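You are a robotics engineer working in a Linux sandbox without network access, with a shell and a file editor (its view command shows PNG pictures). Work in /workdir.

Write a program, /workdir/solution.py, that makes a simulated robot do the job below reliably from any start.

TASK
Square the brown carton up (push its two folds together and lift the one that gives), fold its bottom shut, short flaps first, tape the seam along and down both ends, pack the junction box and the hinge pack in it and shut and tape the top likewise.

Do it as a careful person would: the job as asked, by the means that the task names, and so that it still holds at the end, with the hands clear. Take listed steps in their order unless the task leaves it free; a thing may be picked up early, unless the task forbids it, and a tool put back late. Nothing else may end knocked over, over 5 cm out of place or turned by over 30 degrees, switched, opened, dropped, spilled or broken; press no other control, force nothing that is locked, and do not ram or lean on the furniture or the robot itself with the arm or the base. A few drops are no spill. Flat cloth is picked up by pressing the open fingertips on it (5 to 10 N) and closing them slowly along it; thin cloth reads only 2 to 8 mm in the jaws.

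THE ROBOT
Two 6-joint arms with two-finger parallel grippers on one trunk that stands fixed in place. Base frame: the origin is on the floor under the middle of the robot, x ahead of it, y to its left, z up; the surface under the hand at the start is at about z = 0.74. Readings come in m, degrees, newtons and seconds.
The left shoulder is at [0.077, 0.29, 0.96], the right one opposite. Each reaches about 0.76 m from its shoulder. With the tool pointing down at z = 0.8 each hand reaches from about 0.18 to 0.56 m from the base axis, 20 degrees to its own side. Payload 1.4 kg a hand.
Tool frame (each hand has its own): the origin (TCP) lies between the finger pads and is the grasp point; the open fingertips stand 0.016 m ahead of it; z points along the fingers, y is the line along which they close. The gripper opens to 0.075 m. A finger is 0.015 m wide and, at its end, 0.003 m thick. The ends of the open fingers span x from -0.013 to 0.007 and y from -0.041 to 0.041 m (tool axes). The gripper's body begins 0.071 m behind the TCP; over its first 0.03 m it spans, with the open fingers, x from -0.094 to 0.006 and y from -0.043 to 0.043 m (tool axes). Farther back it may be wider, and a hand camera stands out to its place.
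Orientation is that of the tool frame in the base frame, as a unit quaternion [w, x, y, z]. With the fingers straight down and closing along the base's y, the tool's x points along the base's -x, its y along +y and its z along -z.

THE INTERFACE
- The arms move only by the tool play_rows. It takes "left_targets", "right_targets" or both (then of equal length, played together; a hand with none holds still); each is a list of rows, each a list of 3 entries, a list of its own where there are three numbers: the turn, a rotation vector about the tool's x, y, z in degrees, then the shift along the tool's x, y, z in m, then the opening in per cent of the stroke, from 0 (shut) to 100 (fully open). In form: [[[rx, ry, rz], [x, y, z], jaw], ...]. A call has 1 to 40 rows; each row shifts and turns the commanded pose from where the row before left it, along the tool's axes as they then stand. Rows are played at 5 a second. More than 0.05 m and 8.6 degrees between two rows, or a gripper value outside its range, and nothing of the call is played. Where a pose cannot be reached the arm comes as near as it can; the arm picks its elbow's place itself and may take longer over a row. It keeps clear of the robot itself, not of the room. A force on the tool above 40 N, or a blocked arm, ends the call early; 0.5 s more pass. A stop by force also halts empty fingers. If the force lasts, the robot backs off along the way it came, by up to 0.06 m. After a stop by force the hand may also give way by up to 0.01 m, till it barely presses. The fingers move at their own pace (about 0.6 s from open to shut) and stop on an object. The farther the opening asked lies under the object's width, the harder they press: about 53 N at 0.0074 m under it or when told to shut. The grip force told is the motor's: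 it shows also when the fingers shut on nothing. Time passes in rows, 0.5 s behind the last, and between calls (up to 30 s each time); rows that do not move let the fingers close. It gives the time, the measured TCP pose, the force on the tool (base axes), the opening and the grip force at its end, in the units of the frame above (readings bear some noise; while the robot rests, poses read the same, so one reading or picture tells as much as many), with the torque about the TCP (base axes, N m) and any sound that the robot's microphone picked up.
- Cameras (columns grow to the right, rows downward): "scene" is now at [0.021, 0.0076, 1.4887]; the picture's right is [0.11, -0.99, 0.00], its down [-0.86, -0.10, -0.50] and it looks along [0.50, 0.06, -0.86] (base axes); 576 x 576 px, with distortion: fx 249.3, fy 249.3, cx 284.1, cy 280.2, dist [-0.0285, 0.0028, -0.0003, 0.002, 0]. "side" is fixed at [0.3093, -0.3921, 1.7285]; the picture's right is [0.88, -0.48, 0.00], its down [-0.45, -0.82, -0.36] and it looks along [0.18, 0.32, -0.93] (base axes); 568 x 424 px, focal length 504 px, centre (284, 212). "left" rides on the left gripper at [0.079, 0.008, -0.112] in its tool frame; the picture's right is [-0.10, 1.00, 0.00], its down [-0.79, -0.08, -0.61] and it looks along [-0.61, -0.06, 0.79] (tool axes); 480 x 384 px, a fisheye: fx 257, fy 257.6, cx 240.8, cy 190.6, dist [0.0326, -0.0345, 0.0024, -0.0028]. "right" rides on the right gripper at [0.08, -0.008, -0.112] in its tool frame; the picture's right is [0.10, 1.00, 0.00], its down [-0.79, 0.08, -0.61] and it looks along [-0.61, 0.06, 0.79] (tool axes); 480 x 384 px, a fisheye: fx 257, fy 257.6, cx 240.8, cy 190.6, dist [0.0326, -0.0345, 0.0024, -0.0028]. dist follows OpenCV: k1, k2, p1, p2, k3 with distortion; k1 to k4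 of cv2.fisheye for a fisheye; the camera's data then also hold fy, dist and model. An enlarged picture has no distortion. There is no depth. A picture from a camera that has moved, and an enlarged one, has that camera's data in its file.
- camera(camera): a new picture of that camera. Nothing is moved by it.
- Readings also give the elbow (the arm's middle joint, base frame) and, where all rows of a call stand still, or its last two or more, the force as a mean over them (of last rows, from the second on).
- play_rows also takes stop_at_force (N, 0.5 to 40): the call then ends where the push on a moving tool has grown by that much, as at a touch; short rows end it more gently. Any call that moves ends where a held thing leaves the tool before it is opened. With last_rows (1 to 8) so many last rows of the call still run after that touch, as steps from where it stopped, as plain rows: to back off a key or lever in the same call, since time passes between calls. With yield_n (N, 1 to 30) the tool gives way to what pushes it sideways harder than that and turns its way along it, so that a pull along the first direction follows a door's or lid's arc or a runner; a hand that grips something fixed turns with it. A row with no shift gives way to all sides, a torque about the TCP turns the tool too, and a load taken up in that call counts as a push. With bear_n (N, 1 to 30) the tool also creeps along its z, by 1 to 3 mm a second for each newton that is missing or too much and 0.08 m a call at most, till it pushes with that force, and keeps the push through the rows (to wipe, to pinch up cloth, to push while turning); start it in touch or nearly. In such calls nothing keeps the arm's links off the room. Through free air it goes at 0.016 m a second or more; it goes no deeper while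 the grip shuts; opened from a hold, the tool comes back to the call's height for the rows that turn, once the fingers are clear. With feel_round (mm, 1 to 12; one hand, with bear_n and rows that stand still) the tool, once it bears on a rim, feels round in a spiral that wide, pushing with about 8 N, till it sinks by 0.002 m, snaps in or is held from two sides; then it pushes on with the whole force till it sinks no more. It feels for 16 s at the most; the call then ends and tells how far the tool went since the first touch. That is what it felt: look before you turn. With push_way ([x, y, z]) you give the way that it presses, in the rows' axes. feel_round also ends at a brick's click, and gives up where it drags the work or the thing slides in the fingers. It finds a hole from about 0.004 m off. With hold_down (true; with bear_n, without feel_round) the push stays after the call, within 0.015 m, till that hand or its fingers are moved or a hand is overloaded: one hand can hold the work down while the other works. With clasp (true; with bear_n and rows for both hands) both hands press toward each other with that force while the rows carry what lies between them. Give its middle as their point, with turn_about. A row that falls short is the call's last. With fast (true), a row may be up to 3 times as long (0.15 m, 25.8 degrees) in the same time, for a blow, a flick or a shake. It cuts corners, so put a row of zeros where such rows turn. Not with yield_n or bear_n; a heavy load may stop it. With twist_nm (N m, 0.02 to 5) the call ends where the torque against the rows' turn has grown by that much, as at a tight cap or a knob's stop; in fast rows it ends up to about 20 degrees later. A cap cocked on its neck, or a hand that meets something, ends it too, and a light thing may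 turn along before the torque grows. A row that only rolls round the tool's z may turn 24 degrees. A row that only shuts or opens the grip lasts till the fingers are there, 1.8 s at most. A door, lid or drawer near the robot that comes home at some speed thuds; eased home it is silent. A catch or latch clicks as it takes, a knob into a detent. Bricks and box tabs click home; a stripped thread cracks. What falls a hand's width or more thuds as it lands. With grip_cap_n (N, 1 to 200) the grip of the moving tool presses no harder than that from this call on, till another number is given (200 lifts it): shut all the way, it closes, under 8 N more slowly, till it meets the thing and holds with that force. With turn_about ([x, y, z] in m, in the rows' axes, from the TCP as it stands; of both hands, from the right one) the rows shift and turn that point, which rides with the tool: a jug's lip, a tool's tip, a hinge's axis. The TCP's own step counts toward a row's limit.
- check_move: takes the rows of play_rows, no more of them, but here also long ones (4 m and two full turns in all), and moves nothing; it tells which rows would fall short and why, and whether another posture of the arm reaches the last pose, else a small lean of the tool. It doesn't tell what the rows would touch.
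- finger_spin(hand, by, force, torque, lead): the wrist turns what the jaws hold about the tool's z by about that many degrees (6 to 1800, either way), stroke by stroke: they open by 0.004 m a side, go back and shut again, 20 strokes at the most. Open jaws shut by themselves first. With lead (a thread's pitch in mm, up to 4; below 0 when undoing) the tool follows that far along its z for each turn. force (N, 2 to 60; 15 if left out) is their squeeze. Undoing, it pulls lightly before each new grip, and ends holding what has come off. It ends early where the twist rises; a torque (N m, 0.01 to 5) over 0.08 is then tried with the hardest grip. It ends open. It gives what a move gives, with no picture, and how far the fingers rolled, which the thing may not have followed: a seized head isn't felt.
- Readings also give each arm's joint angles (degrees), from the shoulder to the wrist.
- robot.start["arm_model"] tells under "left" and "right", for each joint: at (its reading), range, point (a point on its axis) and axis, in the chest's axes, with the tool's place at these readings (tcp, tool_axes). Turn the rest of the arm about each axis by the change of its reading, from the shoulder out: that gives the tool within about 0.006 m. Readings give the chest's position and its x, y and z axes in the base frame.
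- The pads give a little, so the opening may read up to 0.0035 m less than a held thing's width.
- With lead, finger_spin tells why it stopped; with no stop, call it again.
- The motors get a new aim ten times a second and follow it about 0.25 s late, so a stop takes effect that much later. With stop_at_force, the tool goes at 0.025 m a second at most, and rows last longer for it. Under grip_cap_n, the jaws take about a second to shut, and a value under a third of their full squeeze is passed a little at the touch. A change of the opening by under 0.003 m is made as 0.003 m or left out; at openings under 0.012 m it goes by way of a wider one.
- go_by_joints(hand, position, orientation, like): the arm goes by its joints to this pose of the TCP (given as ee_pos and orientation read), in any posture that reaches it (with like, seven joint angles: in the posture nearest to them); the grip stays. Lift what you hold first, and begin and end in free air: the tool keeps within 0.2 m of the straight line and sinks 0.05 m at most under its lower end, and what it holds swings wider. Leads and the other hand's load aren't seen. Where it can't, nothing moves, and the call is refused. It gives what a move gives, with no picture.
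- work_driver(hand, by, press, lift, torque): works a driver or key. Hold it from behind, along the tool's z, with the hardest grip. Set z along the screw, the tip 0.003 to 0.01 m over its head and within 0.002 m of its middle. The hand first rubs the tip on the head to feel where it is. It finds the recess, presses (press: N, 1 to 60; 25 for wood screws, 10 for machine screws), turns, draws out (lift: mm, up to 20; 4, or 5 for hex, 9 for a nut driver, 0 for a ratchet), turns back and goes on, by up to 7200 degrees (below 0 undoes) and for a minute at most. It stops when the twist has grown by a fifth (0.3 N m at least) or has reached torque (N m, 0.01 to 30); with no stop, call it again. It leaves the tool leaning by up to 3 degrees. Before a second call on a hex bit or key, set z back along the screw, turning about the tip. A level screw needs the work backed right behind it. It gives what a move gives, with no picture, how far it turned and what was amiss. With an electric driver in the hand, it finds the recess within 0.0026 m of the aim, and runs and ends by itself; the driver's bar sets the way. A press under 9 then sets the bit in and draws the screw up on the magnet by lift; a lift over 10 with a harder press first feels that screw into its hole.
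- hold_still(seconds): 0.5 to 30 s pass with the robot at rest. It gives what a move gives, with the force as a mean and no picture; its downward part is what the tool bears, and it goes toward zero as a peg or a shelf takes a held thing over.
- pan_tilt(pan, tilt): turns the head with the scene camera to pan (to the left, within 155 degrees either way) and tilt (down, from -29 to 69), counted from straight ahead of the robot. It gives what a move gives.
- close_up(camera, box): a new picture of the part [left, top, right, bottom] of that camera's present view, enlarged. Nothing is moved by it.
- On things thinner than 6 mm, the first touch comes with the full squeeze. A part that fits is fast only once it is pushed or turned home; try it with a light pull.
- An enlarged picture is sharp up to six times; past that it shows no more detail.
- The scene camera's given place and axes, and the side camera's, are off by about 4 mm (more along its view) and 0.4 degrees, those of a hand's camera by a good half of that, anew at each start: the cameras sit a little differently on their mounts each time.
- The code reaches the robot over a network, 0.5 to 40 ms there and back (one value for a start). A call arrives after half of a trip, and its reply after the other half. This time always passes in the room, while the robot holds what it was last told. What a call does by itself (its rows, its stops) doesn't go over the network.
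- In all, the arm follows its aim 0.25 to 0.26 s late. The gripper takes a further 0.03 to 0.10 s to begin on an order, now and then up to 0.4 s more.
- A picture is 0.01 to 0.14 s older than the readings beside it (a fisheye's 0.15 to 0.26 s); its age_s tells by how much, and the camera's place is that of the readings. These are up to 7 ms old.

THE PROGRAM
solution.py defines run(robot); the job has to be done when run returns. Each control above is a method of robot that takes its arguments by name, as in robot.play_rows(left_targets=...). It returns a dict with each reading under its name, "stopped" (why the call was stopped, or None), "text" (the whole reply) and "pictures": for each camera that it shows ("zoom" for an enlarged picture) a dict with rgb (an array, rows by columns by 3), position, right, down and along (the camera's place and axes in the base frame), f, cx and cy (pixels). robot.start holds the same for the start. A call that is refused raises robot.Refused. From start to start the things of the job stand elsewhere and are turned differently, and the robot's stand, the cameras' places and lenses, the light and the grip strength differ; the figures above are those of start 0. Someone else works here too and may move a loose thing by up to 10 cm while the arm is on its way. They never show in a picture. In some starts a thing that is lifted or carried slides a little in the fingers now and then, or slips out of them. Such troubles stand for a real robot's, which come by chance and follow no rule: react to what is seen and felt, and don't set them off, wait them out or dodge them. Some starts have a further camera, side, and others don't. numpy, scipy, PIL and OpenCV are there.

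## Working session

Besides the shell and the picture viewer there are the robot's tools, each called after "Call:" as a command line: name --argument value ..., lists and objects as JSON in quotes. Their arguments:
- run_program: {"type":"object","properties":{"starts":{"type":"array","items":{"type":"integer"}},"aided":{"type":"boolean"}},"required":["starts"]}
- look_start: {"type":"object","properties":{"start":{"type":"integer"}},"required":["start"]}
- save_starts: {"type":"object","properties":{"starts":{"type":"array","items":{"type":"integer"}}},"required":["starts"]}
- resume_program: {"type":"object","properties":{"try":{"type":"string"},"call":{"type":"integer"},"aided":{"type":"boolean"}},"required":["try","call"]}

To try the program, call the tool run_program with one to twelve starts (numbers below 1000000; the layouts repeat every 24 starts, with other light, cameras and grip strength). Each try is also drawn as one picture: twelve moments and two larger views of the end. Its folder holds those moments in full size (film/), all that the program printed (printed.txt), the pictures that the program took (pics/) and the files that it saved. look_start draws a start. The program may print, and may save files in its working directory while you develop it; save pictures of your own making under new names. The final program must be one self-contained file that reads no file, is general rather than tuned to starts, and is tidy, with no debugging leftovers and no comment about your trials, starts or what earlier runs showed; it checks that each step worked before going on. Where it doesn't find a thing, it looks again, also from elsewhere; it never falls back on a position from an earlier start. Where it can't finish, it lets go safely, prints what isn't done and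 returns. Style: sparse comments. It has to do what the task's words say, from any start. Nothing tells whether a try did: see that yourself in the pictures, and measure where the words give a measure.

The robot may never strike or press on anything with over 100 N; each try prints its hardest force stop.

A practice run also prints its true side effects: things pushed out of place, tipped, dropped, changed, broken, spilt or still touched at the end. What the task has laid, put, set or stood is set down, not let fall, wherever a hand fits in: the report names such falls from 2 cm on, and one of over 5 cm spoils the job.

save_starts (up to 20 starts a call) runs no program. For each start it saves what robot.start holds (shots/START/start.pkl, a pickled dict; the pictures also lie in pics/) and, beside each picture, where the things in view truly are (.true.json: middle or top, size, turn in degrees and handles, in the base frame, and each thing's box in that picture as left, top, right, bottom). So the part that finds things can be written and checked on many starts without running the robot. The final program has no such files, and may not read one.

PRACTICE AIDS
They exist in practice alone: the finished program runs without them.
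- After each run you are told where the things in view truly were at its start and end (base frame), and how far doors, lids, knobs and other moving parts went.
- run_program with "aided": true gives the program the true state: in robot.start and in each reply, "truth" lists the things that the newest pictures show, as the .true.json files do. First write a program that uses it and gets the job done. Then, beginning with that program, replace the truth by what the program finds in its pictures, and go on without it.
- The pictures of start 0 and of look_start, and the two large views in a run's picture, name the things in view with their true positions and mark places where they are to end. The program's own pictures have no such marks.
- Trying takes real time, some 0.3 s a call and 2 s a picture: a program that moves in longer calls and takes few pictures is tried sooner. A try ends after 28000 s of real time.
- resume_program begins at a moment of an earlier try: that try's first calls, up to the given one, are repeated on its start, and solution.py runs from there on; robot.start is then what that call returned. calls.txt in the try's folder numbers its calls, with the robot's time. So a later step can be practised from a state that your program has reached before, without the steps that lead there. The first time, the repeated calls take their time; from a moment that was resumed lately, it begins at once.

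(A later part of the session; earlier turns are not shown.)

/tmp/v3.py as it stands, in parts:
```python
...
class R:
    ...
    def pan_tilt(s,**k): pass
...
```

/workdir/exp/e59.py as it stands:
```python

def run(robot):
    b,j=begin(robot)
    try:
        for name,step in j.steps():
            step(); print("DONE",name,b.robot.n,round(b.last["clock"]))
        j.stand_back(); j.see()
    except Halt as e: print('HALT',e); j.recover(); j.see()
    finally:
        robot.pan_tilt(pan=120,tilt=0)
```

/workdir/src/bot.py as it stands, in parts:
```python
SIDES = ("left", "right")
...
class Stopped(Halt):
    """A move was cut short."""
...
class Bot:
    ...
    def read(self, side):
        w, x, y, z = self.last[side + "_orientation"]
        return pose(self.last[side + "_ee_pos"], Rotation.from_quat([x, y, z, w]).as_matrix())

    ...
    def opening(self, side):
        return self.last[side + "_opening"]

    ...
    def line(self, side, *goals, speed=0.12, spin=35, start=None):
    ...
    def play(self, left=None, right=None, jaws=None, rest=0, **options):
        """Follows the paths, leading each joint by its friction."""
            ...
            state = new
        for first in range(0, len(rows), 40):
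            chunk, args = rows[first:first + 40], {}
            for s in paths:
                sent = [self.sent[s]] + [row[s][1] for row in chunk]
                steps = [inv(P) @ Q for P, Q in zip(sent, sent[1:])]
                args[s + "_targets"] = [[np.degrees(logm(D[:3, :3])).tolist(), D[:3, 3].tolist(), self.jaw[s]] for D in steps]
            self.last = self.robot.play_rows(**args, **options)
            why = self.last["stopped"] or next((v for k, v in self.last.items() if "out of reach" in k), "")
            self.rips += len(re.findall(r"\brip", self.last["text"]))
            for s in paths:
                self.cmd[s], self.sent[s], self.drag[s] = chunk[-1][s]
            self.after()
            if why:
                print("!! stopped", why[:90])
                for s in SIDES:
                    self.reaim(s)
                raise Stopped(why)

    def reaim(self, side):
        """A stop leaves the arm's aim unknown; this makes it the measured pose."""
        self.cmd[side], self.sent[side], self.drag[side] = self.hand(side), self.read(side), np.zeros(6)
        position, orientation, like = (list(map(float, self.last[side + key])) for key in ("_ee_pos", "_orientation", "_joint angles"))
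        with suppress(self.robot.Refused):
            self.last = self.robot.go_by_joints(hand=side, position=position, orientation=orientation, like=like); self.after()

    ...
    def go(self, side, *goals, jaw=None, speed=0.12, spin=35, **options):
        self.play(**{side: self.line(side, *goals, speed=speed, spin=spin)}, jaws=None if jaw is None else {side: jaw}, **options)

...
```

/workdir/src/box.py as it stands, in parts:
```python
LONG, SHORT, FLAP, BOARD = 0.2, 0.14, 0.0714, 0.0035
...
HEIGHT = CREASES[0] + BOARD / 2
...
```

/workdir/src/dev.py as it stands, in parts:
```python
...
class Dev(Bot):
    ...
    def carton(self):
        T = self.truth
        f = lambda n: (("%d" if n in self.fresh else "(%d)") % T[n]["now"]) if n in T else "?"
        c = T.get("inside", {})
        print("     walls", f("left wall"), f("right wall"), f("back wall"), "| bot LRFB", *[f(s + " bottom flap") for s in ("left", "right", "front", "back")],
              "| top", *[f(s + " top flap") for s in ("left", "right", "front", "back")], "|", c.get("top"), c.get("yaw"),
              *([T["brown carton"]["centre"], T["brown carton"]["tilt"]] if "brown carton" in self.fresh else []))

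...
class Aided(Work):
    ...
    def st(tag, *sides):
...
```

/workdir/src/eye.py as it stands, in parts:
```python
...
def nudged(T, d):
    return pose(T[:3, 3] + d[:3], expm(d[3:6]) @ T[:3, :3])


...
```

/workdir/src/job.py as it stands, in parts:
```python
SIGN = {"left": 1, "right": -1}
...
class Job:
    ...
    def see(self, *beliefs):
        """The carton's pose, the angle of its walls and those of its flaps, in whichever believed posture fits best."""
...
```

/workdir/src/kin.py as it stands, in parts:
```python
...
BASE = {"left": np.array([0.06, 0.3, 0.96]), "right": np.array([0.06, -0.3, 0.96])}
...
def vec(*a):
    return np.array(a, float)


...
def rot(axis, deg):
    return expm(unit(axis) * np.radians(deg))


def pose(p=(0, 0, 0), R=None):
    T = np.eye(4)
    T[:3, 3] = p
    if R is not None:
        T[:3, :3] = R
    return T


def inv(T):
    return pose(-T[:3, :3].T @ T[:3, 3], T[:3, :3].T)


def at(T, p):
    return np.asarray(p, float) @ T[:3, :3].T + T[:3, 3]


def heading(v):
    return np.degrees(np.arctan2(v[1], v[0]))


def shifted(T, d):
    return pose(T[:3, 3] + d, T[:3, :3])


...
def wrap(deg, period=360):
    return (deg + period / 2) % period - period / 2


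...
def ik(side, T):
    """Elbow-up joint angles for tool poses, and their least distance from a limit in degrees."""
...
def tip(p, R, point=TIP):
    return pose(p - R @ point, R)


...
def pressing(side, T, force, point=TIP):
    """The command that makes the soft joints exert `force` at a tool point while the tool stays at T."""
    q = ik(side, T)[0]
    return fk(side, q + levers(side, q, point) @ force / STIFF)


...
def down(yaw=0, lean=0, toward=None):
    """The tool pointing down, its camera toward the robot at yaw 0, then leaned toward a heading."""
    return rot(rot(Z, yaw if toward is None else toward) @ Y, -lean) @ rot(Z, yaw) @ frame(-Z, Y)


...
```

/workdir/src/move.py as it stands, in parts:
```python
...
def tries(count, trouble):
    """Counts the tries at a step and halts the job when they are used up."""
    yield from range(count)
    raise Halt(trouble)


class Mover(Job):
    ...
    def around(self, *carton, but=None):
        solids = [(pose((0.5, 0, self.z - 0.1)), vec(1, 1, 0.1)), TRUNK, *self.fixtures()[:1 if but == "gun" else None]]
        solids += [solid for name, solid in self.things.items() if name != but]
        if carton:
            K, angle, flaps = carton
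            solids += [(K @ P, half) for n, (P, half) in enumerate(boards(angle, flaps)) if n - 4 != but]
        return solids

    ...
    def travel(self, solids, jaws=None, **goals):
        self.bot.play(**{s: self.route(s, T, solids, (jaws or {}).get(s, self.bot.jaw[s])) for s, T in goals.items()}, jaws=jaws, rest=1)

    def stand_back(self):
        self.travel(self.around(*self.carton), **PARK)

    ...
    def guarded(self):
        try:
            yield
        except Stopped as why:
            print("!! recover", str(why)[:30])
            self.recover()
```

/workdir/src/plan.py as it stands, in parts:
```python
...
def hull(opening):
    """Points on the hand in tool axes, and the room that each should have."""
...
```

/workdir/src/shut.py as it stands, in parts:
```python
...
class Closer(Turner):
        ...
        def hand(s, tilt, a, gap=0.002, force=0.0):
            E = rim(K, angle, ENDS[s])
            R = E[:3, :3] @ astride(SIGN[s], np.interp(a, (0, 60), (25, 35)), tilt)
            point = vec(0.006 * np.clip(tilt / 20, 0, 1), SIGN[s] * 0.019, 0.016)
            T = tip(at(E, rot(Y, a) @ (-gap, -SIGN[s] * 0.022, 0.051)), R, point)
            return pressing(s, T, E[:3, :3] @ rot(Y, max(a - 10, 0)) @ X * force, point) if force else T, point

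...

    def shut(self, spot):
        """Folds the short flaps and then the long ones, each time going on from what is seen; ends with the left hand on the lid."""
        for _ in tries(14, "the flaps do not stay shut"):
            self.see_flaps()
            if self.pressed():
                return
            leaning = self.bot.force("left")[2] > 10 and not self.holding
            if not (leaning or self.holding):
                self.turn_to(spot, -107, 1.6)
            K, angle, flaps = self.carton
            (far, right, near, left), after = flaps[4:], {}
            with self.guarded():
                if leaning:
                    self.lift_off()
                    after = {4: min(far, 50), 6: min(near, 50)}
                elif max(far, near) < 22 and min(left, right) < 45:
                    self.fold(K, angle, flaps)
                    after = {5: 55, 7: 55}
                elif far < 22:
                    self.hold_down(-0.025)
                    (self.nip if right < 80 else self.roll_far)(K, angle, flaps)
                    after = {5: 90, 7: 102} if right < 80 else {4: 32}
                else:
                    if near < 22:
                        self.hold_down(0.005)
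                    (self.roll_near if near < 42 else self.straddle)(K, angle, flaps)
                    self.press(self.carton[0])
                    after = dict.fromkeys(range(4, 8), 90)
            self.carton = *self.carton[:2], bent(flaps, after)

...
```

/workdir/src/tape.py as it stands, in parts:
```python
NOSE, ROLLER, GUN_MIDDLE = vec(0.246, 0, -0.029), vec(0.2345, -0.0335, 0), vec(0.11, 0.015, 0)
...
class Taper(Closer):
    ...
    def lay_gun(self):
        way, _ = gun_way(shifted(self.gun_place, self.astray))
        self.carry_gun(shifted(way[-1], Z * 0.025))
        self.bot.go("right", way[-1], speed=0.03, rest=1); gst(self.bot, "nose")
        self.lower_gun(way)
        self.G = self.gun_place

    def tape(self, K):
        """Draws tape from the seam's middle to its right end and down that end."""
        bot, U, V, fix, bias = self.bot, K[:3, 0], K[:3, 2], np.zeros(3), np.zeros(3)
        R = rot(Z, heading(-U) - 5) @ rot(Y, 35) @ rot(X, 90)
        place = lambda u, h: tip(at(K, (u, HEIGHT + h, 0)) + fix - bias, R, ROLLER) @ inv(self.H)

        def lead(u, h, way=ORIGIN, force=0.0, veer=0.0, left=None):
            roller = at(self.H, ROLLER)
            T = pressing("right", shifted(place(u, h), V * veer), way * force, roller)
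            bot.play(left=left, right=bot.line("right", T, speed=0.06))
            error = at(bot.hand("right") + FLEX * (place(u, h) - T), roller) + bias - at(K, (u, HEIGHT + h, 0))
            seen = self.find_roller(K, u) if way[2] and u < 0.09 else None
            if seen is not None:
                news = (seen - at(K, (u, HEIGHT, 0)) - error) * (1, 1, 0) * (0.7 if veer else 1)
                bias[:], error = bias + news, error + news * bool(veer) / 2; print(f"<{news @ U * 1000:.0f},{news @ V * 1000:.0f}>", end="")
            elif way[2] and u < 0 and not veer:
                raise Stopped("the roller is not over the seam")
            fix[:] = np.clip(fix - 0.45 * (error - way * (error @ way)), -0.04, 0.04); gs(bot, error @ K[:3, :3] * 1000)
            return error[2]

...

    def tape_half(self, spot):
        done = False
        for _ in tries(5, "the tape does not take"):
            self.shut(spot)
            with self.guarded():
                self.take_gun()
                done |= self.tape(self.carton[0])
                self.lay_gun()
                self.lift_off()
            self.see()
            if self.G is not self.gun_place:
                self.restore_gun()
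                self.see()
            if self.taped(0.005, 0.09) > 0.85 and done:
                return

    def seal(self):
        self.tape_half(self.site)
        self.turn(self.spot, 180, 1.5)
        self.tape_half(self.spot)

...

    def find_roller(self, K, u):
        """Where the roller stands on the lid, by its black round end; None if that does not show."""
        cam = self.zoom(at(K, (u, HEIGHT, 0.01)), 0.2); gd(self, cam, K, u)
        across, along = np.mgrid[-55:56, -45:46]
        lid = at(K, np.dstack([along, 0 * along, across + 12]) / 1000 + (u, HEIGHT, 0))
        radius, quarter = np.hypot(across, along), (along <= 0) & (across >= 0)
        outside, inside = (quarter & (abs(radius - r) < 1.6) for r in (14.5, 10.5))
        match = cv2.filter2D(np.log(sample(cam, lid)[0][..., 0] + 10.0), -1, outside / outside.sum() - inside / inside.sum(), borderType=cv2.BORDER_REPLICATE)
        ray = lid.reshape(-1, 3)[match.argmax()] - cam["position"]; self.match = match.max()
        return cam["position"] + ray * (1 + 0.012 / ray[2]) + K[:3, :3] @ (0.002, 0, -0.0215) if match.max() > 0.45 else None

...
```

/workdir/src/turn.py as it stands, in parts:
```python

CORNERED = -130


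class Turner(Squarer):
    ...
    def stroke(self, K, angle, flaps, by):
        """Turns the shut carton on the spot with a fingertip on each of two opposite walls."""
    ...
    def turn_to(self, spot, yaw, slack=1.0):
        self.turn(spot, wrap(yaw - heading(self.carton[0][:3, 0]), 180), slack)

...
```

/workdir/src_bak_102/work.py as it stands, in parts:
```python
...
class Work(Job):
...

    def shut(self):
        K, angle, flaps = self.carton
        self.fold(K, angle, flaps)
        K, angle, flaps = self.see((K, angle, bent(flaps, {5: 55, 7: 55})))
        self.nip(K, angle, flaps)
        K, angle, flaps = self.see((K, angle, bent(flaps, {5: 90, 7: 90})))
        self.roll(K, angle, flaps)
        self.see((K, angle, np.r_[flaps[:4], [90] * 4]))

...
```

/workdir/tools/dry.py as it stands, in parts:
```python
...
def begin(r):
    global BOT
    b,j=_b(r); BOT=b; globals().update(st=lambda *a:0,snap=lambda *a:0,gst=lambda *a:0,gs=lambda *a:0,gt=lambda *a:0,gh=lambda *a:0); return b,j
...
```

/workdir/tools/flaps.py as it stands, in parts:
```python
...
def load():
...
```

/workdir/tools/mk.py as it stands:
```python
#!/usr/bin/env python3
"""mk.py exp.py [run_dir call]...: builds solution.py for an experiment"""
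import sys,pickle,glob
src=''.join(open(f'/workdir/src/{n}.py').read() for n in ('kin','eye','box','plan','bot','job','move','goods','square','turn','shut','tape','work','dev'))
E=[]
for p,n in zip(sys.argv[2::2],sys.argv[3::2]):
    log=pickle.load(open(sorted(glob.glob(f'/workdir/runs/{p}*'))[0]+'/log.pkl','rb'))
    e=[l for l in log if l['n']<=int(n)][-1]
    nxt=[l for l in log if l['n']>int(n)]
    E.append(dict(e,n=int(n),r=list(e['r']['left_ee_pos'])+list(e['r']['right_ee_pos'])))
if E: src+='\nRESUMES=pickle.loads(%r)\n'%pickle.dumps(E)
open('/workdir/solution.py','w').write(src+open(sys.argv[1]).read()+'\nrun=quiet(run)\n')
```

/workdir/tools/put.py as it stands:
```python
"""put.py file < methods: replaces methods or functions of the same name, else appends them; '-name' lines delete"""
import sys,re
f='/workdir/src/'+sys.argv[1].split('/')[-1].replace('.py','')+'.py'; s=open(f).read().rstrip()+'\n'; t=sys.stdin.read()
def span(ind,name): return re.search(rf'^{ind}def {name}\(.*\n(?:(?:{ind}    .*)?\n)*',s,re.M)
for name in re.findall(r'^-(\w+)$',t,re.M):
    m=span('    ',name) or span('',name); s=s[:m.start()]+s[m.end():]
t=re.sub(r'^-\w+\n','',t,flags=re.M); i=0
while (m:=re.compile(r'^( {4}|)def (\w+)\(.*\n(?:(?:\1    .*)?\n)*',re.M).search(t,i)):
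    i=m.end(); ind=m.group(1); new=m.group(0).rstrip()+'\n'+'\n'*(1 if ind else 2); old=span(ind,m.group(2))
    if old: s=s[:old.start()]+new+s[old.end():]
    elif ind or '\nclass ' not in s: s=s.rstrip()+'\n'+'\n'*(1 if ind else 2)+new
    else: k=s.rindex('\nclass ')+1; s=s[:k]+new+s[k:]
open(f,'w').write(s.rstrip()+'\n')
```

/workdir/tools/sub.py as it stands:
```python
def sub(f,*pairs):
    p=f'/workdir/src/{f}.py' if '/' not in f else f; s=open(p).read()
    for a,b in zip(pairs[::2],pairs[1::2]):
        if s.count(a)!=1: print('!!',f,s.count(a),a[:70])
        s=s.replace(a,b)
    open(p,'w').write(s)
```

```bash
cd /workdir; cat > /tmp/q.py <<E
import pickle,numpy as np,glob
for n in 'kin eye box plan bot job move goods square turn shut tape'.split(): exec(open(f'src/{n}.py').read())
def corner(s,p,yaw,gap,lean=52):
    C = pose(p, rot(Z, yaw + 180 * (s == "left")))
    inward = heading(C[:3, 0]) - 135
    off = np.clip(wrap(-SIGN[s] * 65 - inward), -16, 16)
    R = down(inward + off, lean)
    p = at(C, (LONG / 2 + BOARD, SHORT / 2 + BOARD, HEIGHT - 0.028)) + rot(Z, inward - off) @ X * 0.0375 - rot(Z, inward) @ X * (gap + 0.004)
    return tip(p,R)
for z in (0.79,0.86):
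 for lean in (52,44):
  print(z,lean)
  for y in (0.05,-0.04,-0.14):
    for x in (0.38,0.44,0.5,0.54,0.59):
        print(x,y,[tuple(int(min(ik(s,corner(s,vec(x,y,z),-130+sl,g,lean))[1] for g in (0,0.055))) for s in SIDES) for sl in (-24,-12,0,10,20,32)])
E
python3 /tmp/q.py | sed 's/np.float64//g'
```

```text
0.79 52
0.38 0.05 [(22, 13), (36, 19), (34, 36), (27, 38), (22, 34), (17, 16)]
0.44 0.05 [(22, 30), (36, 36), (40, 42), (41, 37), (36, 31), (30, 7)]
0.5 0.05 [(7, 45), (36, 50), (40, 41), (42, 37), (42, 13), (43, -22)]
0.54 0.05 [(-12, 52), (23, 49), (40, 41), (42, 24), (42, -6), (43, -42)]
0.59 0.05 [(-36, 51), (-1, 48), (34, 29), (42, 0), (42, -31), (43, -68)]
0.38 -0.04 [(37, 15), (41, 22), (33, 35), (26, 27), (20, 12), (14, -1)]
0.44 -0.04 [(36, 28), (40, 36), (47, 37), (40, 27), (36, 13), (31, -3)]
0.5 -0.04 [(12, 43), (39, 42), (46, 37), (49, 28), (50, 9), (46, -24)]
0.54 -0.04 [(-7, 44), (28, 42), (45, 37), (49, 19), (49, -10), (50, -44)]
0.59 -0.04 [(-33, 44), (2, 42), (30, 26), (41, -5), (46, -35), (49, -69)]
0.38 -0.14 [(41, 22), (49, 27), (42, 12), (31, 1), (22, -8), (12, -17)]
0.44 -0.14 [(36, 35), (47, 36), (56, 18), (49, 5), (45, -5), (40, -19)]
0.5 -0.14 [(7, 37), (35, 36), (54, 22), (59, 8), (60, -10), (55, -32)]
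0.54 -0.14 [(-12, 37), (16, 37), (39, 24), (47, 4), (51, -22), (57, -51)]
0.59 -0.14 [(-37, 38), (-6, 37), (16, 11), (25, -18), (29, -46), (35, -76)]
0.79 44
0.38 0.05 [(27, 24), (42, 27), (39, 41), (31, 46), (27, 38), (21, 21)]
0.44 0.05 [(27, 37), (42, 42), (48, 50), (46, 46), (41, 35), (35, 10)]
0.5 0.05 [(8, 52), (40, 56), (48, 49), (50, 40), (50, 13), (50, -19)]
0.54 0.05 [(-10, 58), (20, 55), (48, 44), (49, 20), (50, -6), (50, -38)]
0.59 0.05 [(-35, 46), (-4, 41), (25, 20), (36, -4), (41, -31), (47, -63)]
0.38 -0.04 [(45, 20), (49, 26), (39, 39), (33, 32), (28, 19), (24, 5)]
0.44 -0.04 [(39, 33), (48, 40), (54, 45), (47, 32), (43, 18), (38, 5)]
0.5 -0.04 [(9, 48), (40, 50), (53, 45), (56, 31), (57, 12), (52, -17)]
0.54 -0.04 [(-10, 51), (20, 49), (43, 45), (53, 19), (56, -7), (57, -37)]
0.59 -0.04 [(-35, 51), (-3, 49), (19, 22), (29, -5), (34, -32), (40, -62)]
0.38 -0.14 [(49, 25), (55, 30), (49, 20), (39, 9), (30, 0), (22, -10)]
0.44 -0.14 [(27, 39), (50, 41), (62, 24), (57, 12), (53, 1), (48, -9)]
0.5 -0.14 [(0, 45), (23, 44), (43, 27), (51, 14), (54, -1), (60, -23)]
0.54 -0.14 [(-18, 46), (5, 45), (25, 28), (34, 9), (38, -15), (43, -43)]
0.59 -0.14 [(-42, 46), (-17, 44), (3, 12), (12, -14), (16, -40), (21, -67)]
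0.86 52
0.38 0.05 [(22, 25), (36, 29), (40, 43), (34, 38), (30, 34), (25, 14)]
0.44 0.05 [(18, 37), (36, 42), (40, 42), (42, 37), (42, 28), (37, -6)]
0.5 0.05 [(0, 51), (34, 50), (40, 41), (42, 36), (42, 5), (43, -29)]
0.54 0.05 [(-19, 52), (15, 49), (40, 41), (42, 16), (42, -13), (43, -48)]
0.59 0.05 [(-43, 51), (-8, 46), (26, 22), (38, -7), (42, -38), (43, -73)]
0.38 -0.04 [(37, 24), (41, 30), (40, 37), (33, 27), (29, 12), (25, -1)]
0.44 -0.04 [(33, 36), (40, 42), (47, 37), (46, 27), (42, 12), (37, -17)]
0.5 -0.04 [(4, 44), (39, 42), (46, 37), (49, 23), (50, -4), (51, -30)]
0.54 -0.04 [(-14, 44), (20, 42), (45, 37), (49, 11), (49, -17), (50, -49)]
0.59 -0.04 [(-39, 44), (-3, 42), (24, 18), (34, -12), (39, -41), (45, -74)]
0.38 -0.14 [(41, 30), (49, 29), (47, 12), (42, 1), (39, -8), (36, -17)]
0.44 -0.14 [(28, 36), (47, 36), (57, 18), (54, 5), (51, -6), (47, -26)]
0.5 -0.14 [(0, 37), (28, 36), (49, 22), (57, 1), (60, -18), (60, -38)]
0.54 -0.14 [(-19, 37), (9, 37), (32, 19), (40, -9), (44, -28), (50, -57)]
0.59 -0.14 [(-43, 38), (-12, 37), (10, 4), (19, -25), (23, -52), (28, -81)]
0.86 44
0.38 0.05 [(27, 33), (42, 37), (47, 49), (39, 46), (35, 37), (31, 17)]
0.44 0.05 [(20, 45), (40, 50), (48, 50), (50, 45), (48, 27), (43, 0)]
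0.5 0.05 [(0, 58), (30, 56), (48, 49), (50, 31), (50, 4), (50, -26)]
0.54 0.05 [(-18, 58), (11, 55), (40, 35), (49, 12), (50, -14), (50, -45)]
0.59 0.05 [(-42, 37), (-12, 32), (17, 12), (27, -11), (32, -38), (38, -70)]
0.38 -0.04 [(42, 29), (49, 35), (47, 45), (40, 32), (37, 19), (33, 5)]
0.44 -0.04 [(29, 41), (48, 48), (54, 45), (54, 32), (50, 16), (45, -8)]
0.5 -0.04 [(1, 52), (31, 50), (53, 42), (56, 24), (57, 1), (58, -25)]
0.54 -0.04 [(-18, 51), (12, 49), (34, 36), (44, 10), (48, -15), (54, -44)]
0.59 -0.04 [(-42, 47), (-11, 40), (11, 13), (21, -12), (25, -39), (31, -68)]
0.38 -0.14 [(44, 35), (55, 36), (56, 20), (50, 9), (47, 0), (44, -10)]
0.44 -0.14 [(19, 45), (41, 41), (59, 24), (63, 12), (59, 1), (56, -20)]
0.5 -0.14 [(-7, 45), (15, 44), (34, 25), (42, 7), (46, -13), (51, -30)]
0.54 -0.14 [(-25, 46), (-1, 42), (18, 20), (25, -4), (29, -23), (35, -50)]
0.59 -0.14 [(-49, 44), (-24, 35), (-3, 3), (4, -22), (8, -46), (14, -73)]
```

```bash
cd /workdir; cp -r src src_bak_121; python3 - <<'E'
exec(open('tools/sub.py').read())
sub('/workdir/src/turn.py','''CORNERED = -130

''','''CORNERED = -133


def cornering(side, middle, yaw, gap, force=0.0):
    """The open hand astride the corner on its side of the shut, standing carton."""
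    C = pose(middle, rot(Z, wrap(yaw + 90, 180) - 90 + 180 * (side == "left")))
    inward = heading(C[:3, 0]) - 135
    off = np.clip(wrap(-SIGN[side] * 65 - inward), -16, 16)
    p = at(C, (LONG / 2 + BOARD, SHORT / 2 + BOARD, HEIGHT - 0.028)) + rot(Z, inward - off) @ X * 0.0375 - rot(Z, inward) @ X * (gap + 0.004)
    return pressing(side, tip(p, down(inward + off, 52)), rot(Z, inward - 10) @ X * force) if force else tip(p, down(inward + off, 52))

''')
sub('/workdir/src/bot.py','''            why = self.last["stopped"] or next((v for k, v in self.last.items() if "out of reach" in k), "")
''','''            short = {s: v for s in paths for k, v in self.last.items() if s in k and "out of reach" in k}
''','''            if why:
                print("!! stopped", why[:90])
                for s in SIDES:
                    self.reaim(s)
                raise Stopped(why)
''','''            why = self.last["stopped"]; (why or short) and print("!! stopped", str(why or short)[:120])
            if short and (first + 40 < len(rows) or max(map(float, re.findall(r"short by ([\\d.]+) m", str(short))), default=1) > 0.015):
                why = why or "out of reach"
            for s in SIDES if why else short:
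                self.reaim(s)
            if why:
                raise Stopped(why)
''')
sub('/workdir/src/tape.py','''        R = rot(Z, heading(-U) - 5) @ rot(Y, 35) @ rot(X, 90)
        place = lambda u, h: tip(at(K, (u, HEIGHT + h, 0)) + fix - bias, R, ROLLER) @ inv(self.H)
''','''        place = lambda u, h: tip(at(K, (u, HEIGHT + h, 0)) + fix - bias, R, ROLLER) @ inv(self.H)
        for skew in globals().get("SKEWS", range(-5, 11, 3)):
            R = rot(Z, heading(-U) + skew) @ rot(Y, 35) @ rot(X, 90)
            if np.linalg.norm(at(place(0.13, -0.055), hull(0)[0]) - BASE["right"], axis=1).min() > 0.09:  # the hand's camera clears the shoulder
                break
        print("skew", skew)
''','self.find_roller(K, u) if','self.find_roller(K, u, R[:, 2]) if','def find_roller(self, K, u):','def find_roller(self, K, u, axle):','+ K[:3, :3] @ (0.002, 0, -0.0215) if','+ axle * 0.0215 if',
'''        self.turn(self.spot, 180, 1.5)
        self.tape_half(self.spot)''','''        self.turn(self.spot, 180, 1.5)
        self.tape_half()''','self.tape_half(self.site)','self.tape_half()','def tape_half(self, spot):','def tape_half(self):','self.shut(spot)','self.shut()')
sub('/workdir/src/shut.py','def shut(self, spot):','def shut(self):','self.turn_to(spot, -107, 1.6)','self.turn_to(self.site, -107, 1.6)')
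E
python3 tools/put.py turn <<'E'
    def centre(self, K, angle, flaps, spot, by):
        """Takes the shut carton's left and right corner between the open fingers and slides it to a spot."""
        bot, yaw = self.bot, heading(K[:3, 0])
        shift = np.r_[spot[:2] - K[:2, 3], 0]
        steps = np.linspace(0, 1, 3 + int(max(abs(by) / 4, np.linalg.norm(shift) / 0.01)))
        way = [(0, 0.055, 0)] + [(t, 0, 1 + self.drag) for t in steps] + [(1, 0.065, 0)]
        paths = {s: [cornering(s, K[:3, 3] + t * shift, yaw + t * by, gap, force) for t, gap, force in way] for s in SIDES}
        self.travel(self.around(K, angle, flaps), dict.fromkeys(SIDES, 100), **{s: p[0] for s, p in paths.items()}); st("ready", *SIDES)
        bot.play(**{s: bot.line(s, p[1], speed=0.06) for s, p in paths.items()}); st("clamped", *SIDES)
        bot.play(**{s: p[2:-1] for s, p in paths.items()}, rest=1); st("moved", *SIDES)
        bot.play(**{s: bot.line(s, p[-1], speed=0.08) for s, p in paths.items()}); st(f"centred {yaw + by:.0f} {spot}", *SIDES)
        self.carton = nudged(K, vec(*shift, 0, 0, np.radians(by))), angle, flaps

    def turn(self, spot, by, slack=1.0):
        """Turns the standing carton, and slides it back to the spot while its corners stand right for that."""
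        K, angle, flaps = self.carton
        for n in tries(16, "the carton does not turn"):
            yaw, tried, loose = heading(K[:3, 0]), 0, slack + n // 10
            away = np.linalg.norm((spot[:2] - K[:2, 3]) / (0.025, 0.045)) > loose or K[0, 3] < min(spot[0], 0.435) - 0.012 * loose
            turned, slant = abs(by) < 7 * loose, wrap(yaw - CORNERED, 180)
            if turned and not away:
                return
            due = away and -21 < slant < 35
            with self.guarded():
                if due and (abs(slant) < 8 or min(ik(s, cornering(s, K[:3, 3], yaw, gap))[1] for s in SIDES for gap in (0, 0.055)) > -2):
                    tried = np.clip(slant + by, -17, 25) - slant
                    self.centre(K, angle, flaps, spot, tried)
                else:
                    tried = self.stroke(K, angle, flaps, -slant if turned or due else by)
            K, angle, flaps = self.see()
            by -= tried + wrap(heading(K[:3, 0]) - yaw - tried, 180)
E
python3 tools/put.py tape <<'E'
    def recover(self):
        for _ in range(3):
            if self.H is not None and self.bot.opening("right") > 0.012:
                with suppress(Stopped):
                    self.bot.go("right", shifted(self.bot.hand("right"), Z * 0.06))
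                    self.lay_gun()
        self.H = None
        super().recover()
E
grep -n "CORNERED\|\.shut(\|tape_half" src/*.py exp/e6*.py; cat exp/e61.py; grep -n "def stand\b" -A3 src/turn.py; python3 - <<E
import pickle
L=pickle.load(open('/workdir/runs/121_start69/log.pkl','rb'))
print([k for e in L if e['n']==514 for k in e['r']])
E
```

```text
src/tape.py:117:    def tape_half(self):
src/tape.py:120:            self.shut()
src/tape.py:134:        self.tape_half()
src/tape.py:136:        self.tape_half()
src/turn.py:3:CORNERED = -133
src/turn.py:100:            turned, slant = abs(by) < 7 * loose, wrap(yaw - CORNERED, 180)

def run(robot):
    b,j=begin(robot)
    try:
        j.see(); j.seal(); print("DONE seal",b.robot.n)
        for name,step in j.steps()[3:]:
            step(); print("DONE",name,b.robot.n,round(b.last["clock"]))
        j.stand_back(); j.see()
    except Halt as e: print('HALT',e); j.recover(); j.see()
    finally:
        robot.pan_tilt(pan=120,tilt=0)
146:    def stand(self, spot, yaws):
147-        """Stands the lying carton up, with the end on top that counted as its bottom."""
148-        self.carton = upended(*self.carton)
149-        for _ in tries(4, "the carton does not stand up"):
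['stopped', 'text', 'clock', 'left_ee_pos', 'left_orientation', 'left_force', 'left_torque', 'left_opening', 'left_finger_force', 'left_joint angles', 'left_elbow', 'right_ee_pos', 'right_orientation', 'right_force', 'right_torque', 'right_opening', 'right_finger_force', 'right_joint angles', 'right_elbow', 'right hand out of reach, approached as far as the arm can', "right joints allow a turn about the tool's z of", 'chest position', 'chest axes', 'head pan, tilt', 'heard']
```

```bash
cd /workdir; grep -n "DONE\|centred\|see \|tab" runs/121_start70/out.txt | cut -c1-110 | tail -42 | head -24; cat > exp/e68.py <<'E'
SKEWS=[10]
def run(robot):
    b,j=begin(robot)
    try:
        j.seal(); print("DONE seal",b.robot.n)
        j.stand_back(); j.see()
    except Halt as e: print('HALT',e); j.recover(); j.see()
    finally:
        robot.pan_tilt(pan=120,tilt=0)
E
python3 tools/mk.py exp/e68.py 121_start69 459
```

```text
5:[44] see [ 0.471 -0.434] -38 err [ 5 1 -4] [0 0 0] a 3/2 f [0 0 0 0]/[0 0 0 0]
20:[87] see [ 0.471 -0.434] -38 err [ 6 1 -4] [0 0 0] a 4/2 f [0 0 0 0]/[0 0 0 0]
22:[92] see [ 0.466 -0.213] -46 err [ 4 1 -4] [0 0 0] a 3/2 f [0 0 0 0]/[0 0 0 0]
23:[93] see [ 0.467 -0.213] -46 err [ 4 1 -4] [0 0 0] a 3/2 f [0 0 0 0]/[0 0 0 0]
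25:[98] see [ 0.471 -0.177] -73 err [ 4 2 -4] [0 0 0] a 3/2 f [0 0 0 0]/[0 0 0 0]
26:[99] see [ 0.471 -0.178] -73 err [ 4 1 -4] [0 0 0] a 3/2 f [0 0 0 0]/[0 0 0 0]
27:102 table 41 0.3 K467,-179,810 ypr-73,0,0 a2 L5,31,-71 F-2,1,15 o0 R54,-100,-53 F-9,0,18 o74
38:[121] see [ 0.489 -0.183] -81 err [ 5 1 -4] [0 0 0] a 15/14 f [0 0 0 0]/[ 1 0 -1 -1]
39:[122] see [ 0.489 -0.183] -81 err [ 6 1 -4] [0 0 0] a 15/14 f [0 0 0 0]/[ 1 0 -1 -1]
43:[129] see [ 0.479 -0.115] -79 err [ 5 2 -4] [0 0 0] a 90/90 f [0 0 0 0]/[ 1 1 -1 -1]
44:DONE square the carton 129 245
54:[140] see [ 0.481 -0.057] -105 err [ 7 1 -3] [0 0 1] a 93/92 f [0 0 0 0]/[-15 0 0 0]
55:[141] see [ 0.481 -0.057] -105 err [ 7 1 -3] [0 0 1] a 93/92 f [0 0 0 0]/[-15 0 0 0]
57:[142] see [ 0.481 -0.057] -105 err [ 6 1 -3] [0 0 1] a 93/92 f [-12 0 -3 0]/[-15 0 0 0]
71:[158] see [ 0.481 -0.056] -105 err [ 5 1 -3] [0 0 1] a 92/92 f [-15 55 0 55]/[-15 54 0 59]
79:[168] see [ 0.478 -0.055] -106 err [ 5 1 -3] [0 0 1] a 92/91 f [-15 90 0 102]/[-15 90 0 100]
85:[176] see [ 0.479 -0.054] -107 err [ 4 1 -4] [0 0 1] a 92/92 f [ 32 93 0 102]/[ 32 90 0 104]
93:[186] see [ 0.477 -0.053] -106 err [ 3 1 -3] [0 0 0] a 92/92 f [30 90 63 90]/[32 90 60 88]
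100:[194] see [ 0.479 -0.054] -106 err [ 5 1 -3] [0 0 0] a 91/91 f [90 90 90 90]/[90 90 90 90]
110:(4 15 7 | 5 -13 3)<10,1>(4 12 7 | 3 -7 5)*rip <-2,1>(-12 11 2 | 3 -7 -2)<-0,3>(-14 12 0 | -1 -6 -4)<1,1>(-
114:[258] see [ 0.479 -0.055] -106 err [ 5 1 -3] [0 0 0] a 91/91 f [90 90 90 90]/[90 90 90 90]
118:[261] see [ 0.483 -0.049] -43 err [ 5 2 -3] [0 0 0] a 91/91 f [90 90 90 90]/[90 90 90 90]
121:<carton 0.89> [264] see [ 0.485 -0.046] -132 err [ 5 1 -3] [0 0 1] a 91/91 f [90 90 90 90]/[90 90 90 90]
124:<carton 0.87> [267] see [ 0.517 -0.052] -100 err [ 5 1 -3] [0 0 0] a 91/91 f [90 90 90 90]/[90 90 90 90]
```

Call:
resume_program --try "121_start69" --call 459 --aided true

```text
start 69: the program ran to its end; ended at 1059 s after 172 calls; force stops 0; side effects: none; picture: runs/122_start69/film.png
truly, at the start (base frame, m): brown carton middle [0.417, -0.077, 0.748], turned -122.0 degrees; junction box middle [0.338, 0.137, 0.767], turned 1.0 degrees; brown carton inside top [0.383, -0.056, 0.819], turned -122.0 degrees; hinge pack middle [0.478, 0.152, 0.763], turned 95.0 degrees; brown carton back bottom flap middle [0.273, -0.152, 0.756], turned to 0.0 degrees (shut 90.0, open 0.0); brown carton back wall middle [0.342, -0.195, 0.756], turned to 178.0 degrees (shut 90.0, open 0.0); brown carton front bottom flap middle [0.348, -0.034, 0.748], turned to 0.0 degrees (shut 90.0, open 0.0); brown carton right bottom flap middle [0.261, -0.18, 0.75], turned to -0.0 degrees (shut 90.0, open 0.0); brown carton left bottom flap middle [0.367, -0.01, 0.754], turned to 0.0 degrees (shut 90.0, open 0.0); brown carton left wall middle [0.433, -0.051, 0.754], turned to 2.0 degrees (shut 90.0, open 0.0); brown carton back top flap middle [0.411, -0.238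, 0.756], turned to 0.0 degrees (shut 90.0, open 0.0); brown carton front top flap middle [0.486, -0.12, 0.748], turned to 0.0 degrees (shut 90.0, open 0.0); brown carton left top flap middle [0.498, -0.092, 0.754], turned to 0.0 degrees (shut 90.0, open 0.0); leaflet middle [0.67, -0.097, 0.879], turned -93.0 degrees
truly, at the end (base frame, m): brown carton middle [0.353, -0.011, 0.793], turned 64.0 degrees; junction box middle [0.37, -0.039, 0.779], turned 67.0 degrees; brown carton inside top [0.417, -0.042, 0.754], turned 64.0 degrees; hinge pack middle [0.421, -0.084, 0.77], turned -113.0 degrees; red tape gun middle [0.446, -0.521, 0.775], turned -24.0 degrees
truly, parts that move: brown carton back bottom flap turns from 90 (shut) to 0 (open) degrees: 0 at the start, -44.1 to 90.4 on the way, 90 at the end; brown carton back wall turns from 90 (shut) to 0 (open) degrees: 178 at the start, 45 to 178 on the way, 91.3 at the end; brown carton front bottom flap turns from 90 (shut) to 0 (open) degrees: 0 at the start, -0.3 to 90.4 on the way, 90 at the end; brown carton right bottom flap turns from 90 (shut) to 0 (open) degrees: -0 at the start, -0.1 to 153.5 on the way, 89.7 at the end; brown carton left bottom flap turns from 90 (shut) to 0 (open) degrees: 0 at the start, 0 to 103.4 on the way, 89.7 at the end; brown carton left wall turns from 90 (shut) to 0 (open) degrees: 2 at the start, 2 to 135 on the way, 88.7 at the end; brown carton back top flap turns from 90 (shut) to 0 (open) degrees: 0 at the start, -30.8 to 90.4 on the way, 90.3 at the end; brown carton front top flap turns from 90 (shut) to 0 (open) degrees: 0 at the start, -1.7 to 90.4 on the way, 90.3 at the end
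```

```bash
cd /workdir; grep -v "^[0-9]* \(ready\|clamped\|moved\|on\|off\|handle\|nose\|laid\|lifted\)" runs/122_start69/out.txt | cut -c1-900
```

```text
[460] see [ 0.391 -0.021] -105 err [ 4 2 -5] [0 0 1] a 89/89 f [30 90 63 90]/[90 90 90 90]
flaps [90. 90. 36. 90.]
[461] see [ 0.392 -0.021] -106 err [ 6 1 -5] [0 0 0] a 88/89 f [90 90 36 90]/[90 90 90 90]
flaps [90. 90. 33. 90.]
[464] see [ 0.392 -0.021] -106 err [ 5 1 -4] [0 0 0] a 88/89 f [50 90 33 90]/[49 90 49 88]
flaps [48. 90. 48. 90.]
[465] see [ 0.392 -0.021] -105 err [ 6 2 -4] [0 0 0] a 89/89 f [48 90 48 90]/[49 90 49 88]
flaps [48. 90. 48. 90.]
469 centred -108 [ 0.425  -0.04    0.7415] L-131,10,92 F2,-2,-2 o75 R129,15,-101 F-4,2,0 o75
[470] see [ 0.421 -0.04 ] -109 err [ 6 1 -5] [0 0 0] a 89/89 f [48 90 48 90]/[48 89 49 88]
471 over L-68,125,-3 F-4,2,-1 o75
472 astride L-67,81,-7 F0,0,1 o75
[475] see [ 0.421 -0.041] -108 err [ 6 1 -5] [0 0 0] a 88/89 f [90 90 90 90]/[90 90 90 90]
taped 0.0
flaps [90. 90. 90. 90.]
astray [ 8. -2.]
gun 41.0
swung 0.84
skew 10
488 beside K 415 -41 -109 roller 180 -61 -11 hat 81 37 90 F 0 0 -3 
489 over K 415 -41 -109 roller -3 48 -13 hat 81 36 89 F 0 -1 -2 
(4 22 -11 | 4 -7 2)*rip <11,-15>(7 12 -14 | 5 -8 2)*rip <-1,1>(-11 11 -1 | 3 -8 -2)<0,1>(-13 11 -1 | 0 -7 -3)<-0,1>(-1 10 -2 | -3 -7 -3)*rip <-0,-0>(14 10 -4 | -2 -7 -3)*rip <0,0>(30 12 -4 | 1 -7 -4)<-1,-1>(42 12 -7 | 1 -8 -5)*rip <-0,-0>(57 11 -7 | 2 -8 -6)*rip <0,-1>(71 11 -5 | 0 -8 -5)<0,-0>(82 12 -6 | 0 -9 -4)(99 11 -5 | 3 -9 -4)(107 7 -4 | 8 -6 -4)(122 8 21 | -5 -5 19)(125 -25 9 | -4 -1 10)(120 -21 4 | -3 1 4)(117 -21 -4 | 0 2 -2)(118 -21 -2 | -1 2 -3)*rip (119 -24 0 | -2 1 -1)(118 -24 2 | -2 0 0)(118 -23 6 | -4 -2 5)*rip (117 -15 7 | -3 -2 5)(119 -13 5 | -4 1 4)*rip (118 -21 2 | -4 2 1)(119 -32 2 | -4 1 -1)*rip (117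 -43 -2 | -4 -1 -2)*snap, rip (117 -50 -2 | -4 0 -2)(118 -58 -3 | -4 -1 -3)(118 -58 -6 | -2 0 -4)tab 5
*snap 532 nose K 415 -41 -109 roller 511 -55 -343 hat 65 90 52 F 1 -1 -2 
[539] see [ 0.422 -0.04 ] -109 err [ 6 1 -5] [0 0 0] a 89/89 f [90 90 90 90]/[90 90 90 90]
taped 1.0
541 turned -42 K465,10,793 ypr-64,0,90 a89 L-83,13,150 F0,-2,-2 o0 R131,18,-23 F-5,0,0 o0
[542] see [0.471 0.012] -64 err [ 6 2 -5] [0 0 0] a 88/89 f [90 90 90 90]/[90 90 90 90]
544 turned -42 K458,6,793 ypr-48,0,90 a89 L-127,11,41 F2,-2,-2 o0 R132,17,-67 F-5,-1,2 o0
[545] see [0.463 0.008] -48 err [ 6 2 -5] [0 0 0] a 88/89 f [90 90 90 90]/[90 90 90 90]
547 turned 48 K453,8,793 ypr49,0,90 a89 L-47,9,-100 F2,-3,-3 o0 R62,15,109 F-4,-1,1 o0
[548] see [0.458 0.01 ] -130 err [ 5 1 -5] [0 0 0] a 89/89 f [90 90 90 90]/[90 90 90 90]
!! route left 3.1 -1
!! route right 3.4 -2
552 centred -109 [ 0.39   -0.03    0.7415] K391,-30,793 ypr64,0,90 a89 L113,13,-112 F2,-1,-2 o75 R-119,15,105 F-3,2,1 o75
[553] see [ 0.396 -0.029] -116 err [ 5 1 -5] [0 0 0] a 89/89 f [90 90 90 90]/[90 90 90 90]
[554] see [ 0.396 -0.029] -116 err [ 5 1 -5] [0 0 0] a 89/89 f [90 90 90 90]/[90 90 90 90]
taped 1.0
558 centred -108 [ 0.425  -0.04    0.7415] L117,10,-110 F1,-2,-1 o75 R-119,16,111 F-2,1,0 o75
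[559] see [ 0.424 -0.04 ] -116 err [ 6 1 -5] [0 0 0] a 89/89 f [90 90 90 90]/[90 90 90 90]
560 over L69,126,7 F-5,1,-1 o75
561 astride L68,80,5 F0,0,2 o75
[564] see [ 0.424 -0.04 ] -116 err [ 6 1 -5] [0 0 0] a 89/89 f [90 90 90 90]/[90 90 90 90]
taped 1.0
astray [ 6. -1.]
gun 39.0
swung 0.93
skew 10
577 beside K 418 -41 -116 roller 174 -58 -17 hat 72 37 89 F 1 1 -2 
578 over K 418 -41 -116 roller -8 45 -18 hat 73 35 88 F -2 -1 -4 
(3 13 -14 | 5 -12 5)<5,-22>(2 12 -17 | 5 -6 4)*rip <-0,1>(-10 11 2 | 2 -5 0)<1,2>(-14 12 0 | -2 -3 -1)<0,1>(-3 12 0 | -3 -3 -1)*rip <-1,-1>(13 11 -2 | -1 -4 -3)<0,0>(30 11 -4 | 1 -4 -4)*rip <-1,-1>(41 11 -3 | 0 -5 -3)*rip <-0,0>(57 12 -5 | 2 -5 -4)*rip <-1,-1>(71 11 -8 | 1 -6 -5)<0,-0>(85 11 -9 | 2 -6 -7)*rip (102 12 -10 | 6 -7 -9)(118 -8 -7 | 17 -20 -4)(118 9 14 | -11 -3 13)(123 -25 12 | -5 -2 12)(120 -23 2 | -4 1 4)(118 -22 -2 | -2 1 -1)(116 -22 -2 | -2 1 -2)*rip (118 -23 0 | -2 0 0)(118 -24 0 | -3 1 0)(117 -22 2 | -4 -2 3)*rip (118 -15 5 | -5 0 5)(118 -14 4 | -4 -1 5)*rip (118 -21 0 | -5 2 1)(116 -30 -1 | -5 1 -1)(118 -39 -2 | -5 2 -2)*rip, snap, rip (117 -49 -3 | -5 1 -2)(118 -58 -2 | -5 0 -2)(120 -62 -2 | -2 -3 -2)tab 5
*snap 621 nose K 418 -41 -116 roller 465 -56 -400 hat 64 90 51 F 0 0 -2 
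[628] see [ 0.424 -0.04 ] -115 err [ 6 1 -5] [0 0 0] a 89/89 f [90 90 90 90]/[90 90 90 90]
taped 1.0
DONE seal 628
[630] see [ 0.424 -0.04 ] -116 err [ 6 1 -5] [0 0 0] a 89/89 f [90 90 90 90]/[90 90 90 90]
```

```bash
cd /workdir; python3 tools/mk.py exp/e59.py
```

```text
(no output)
```

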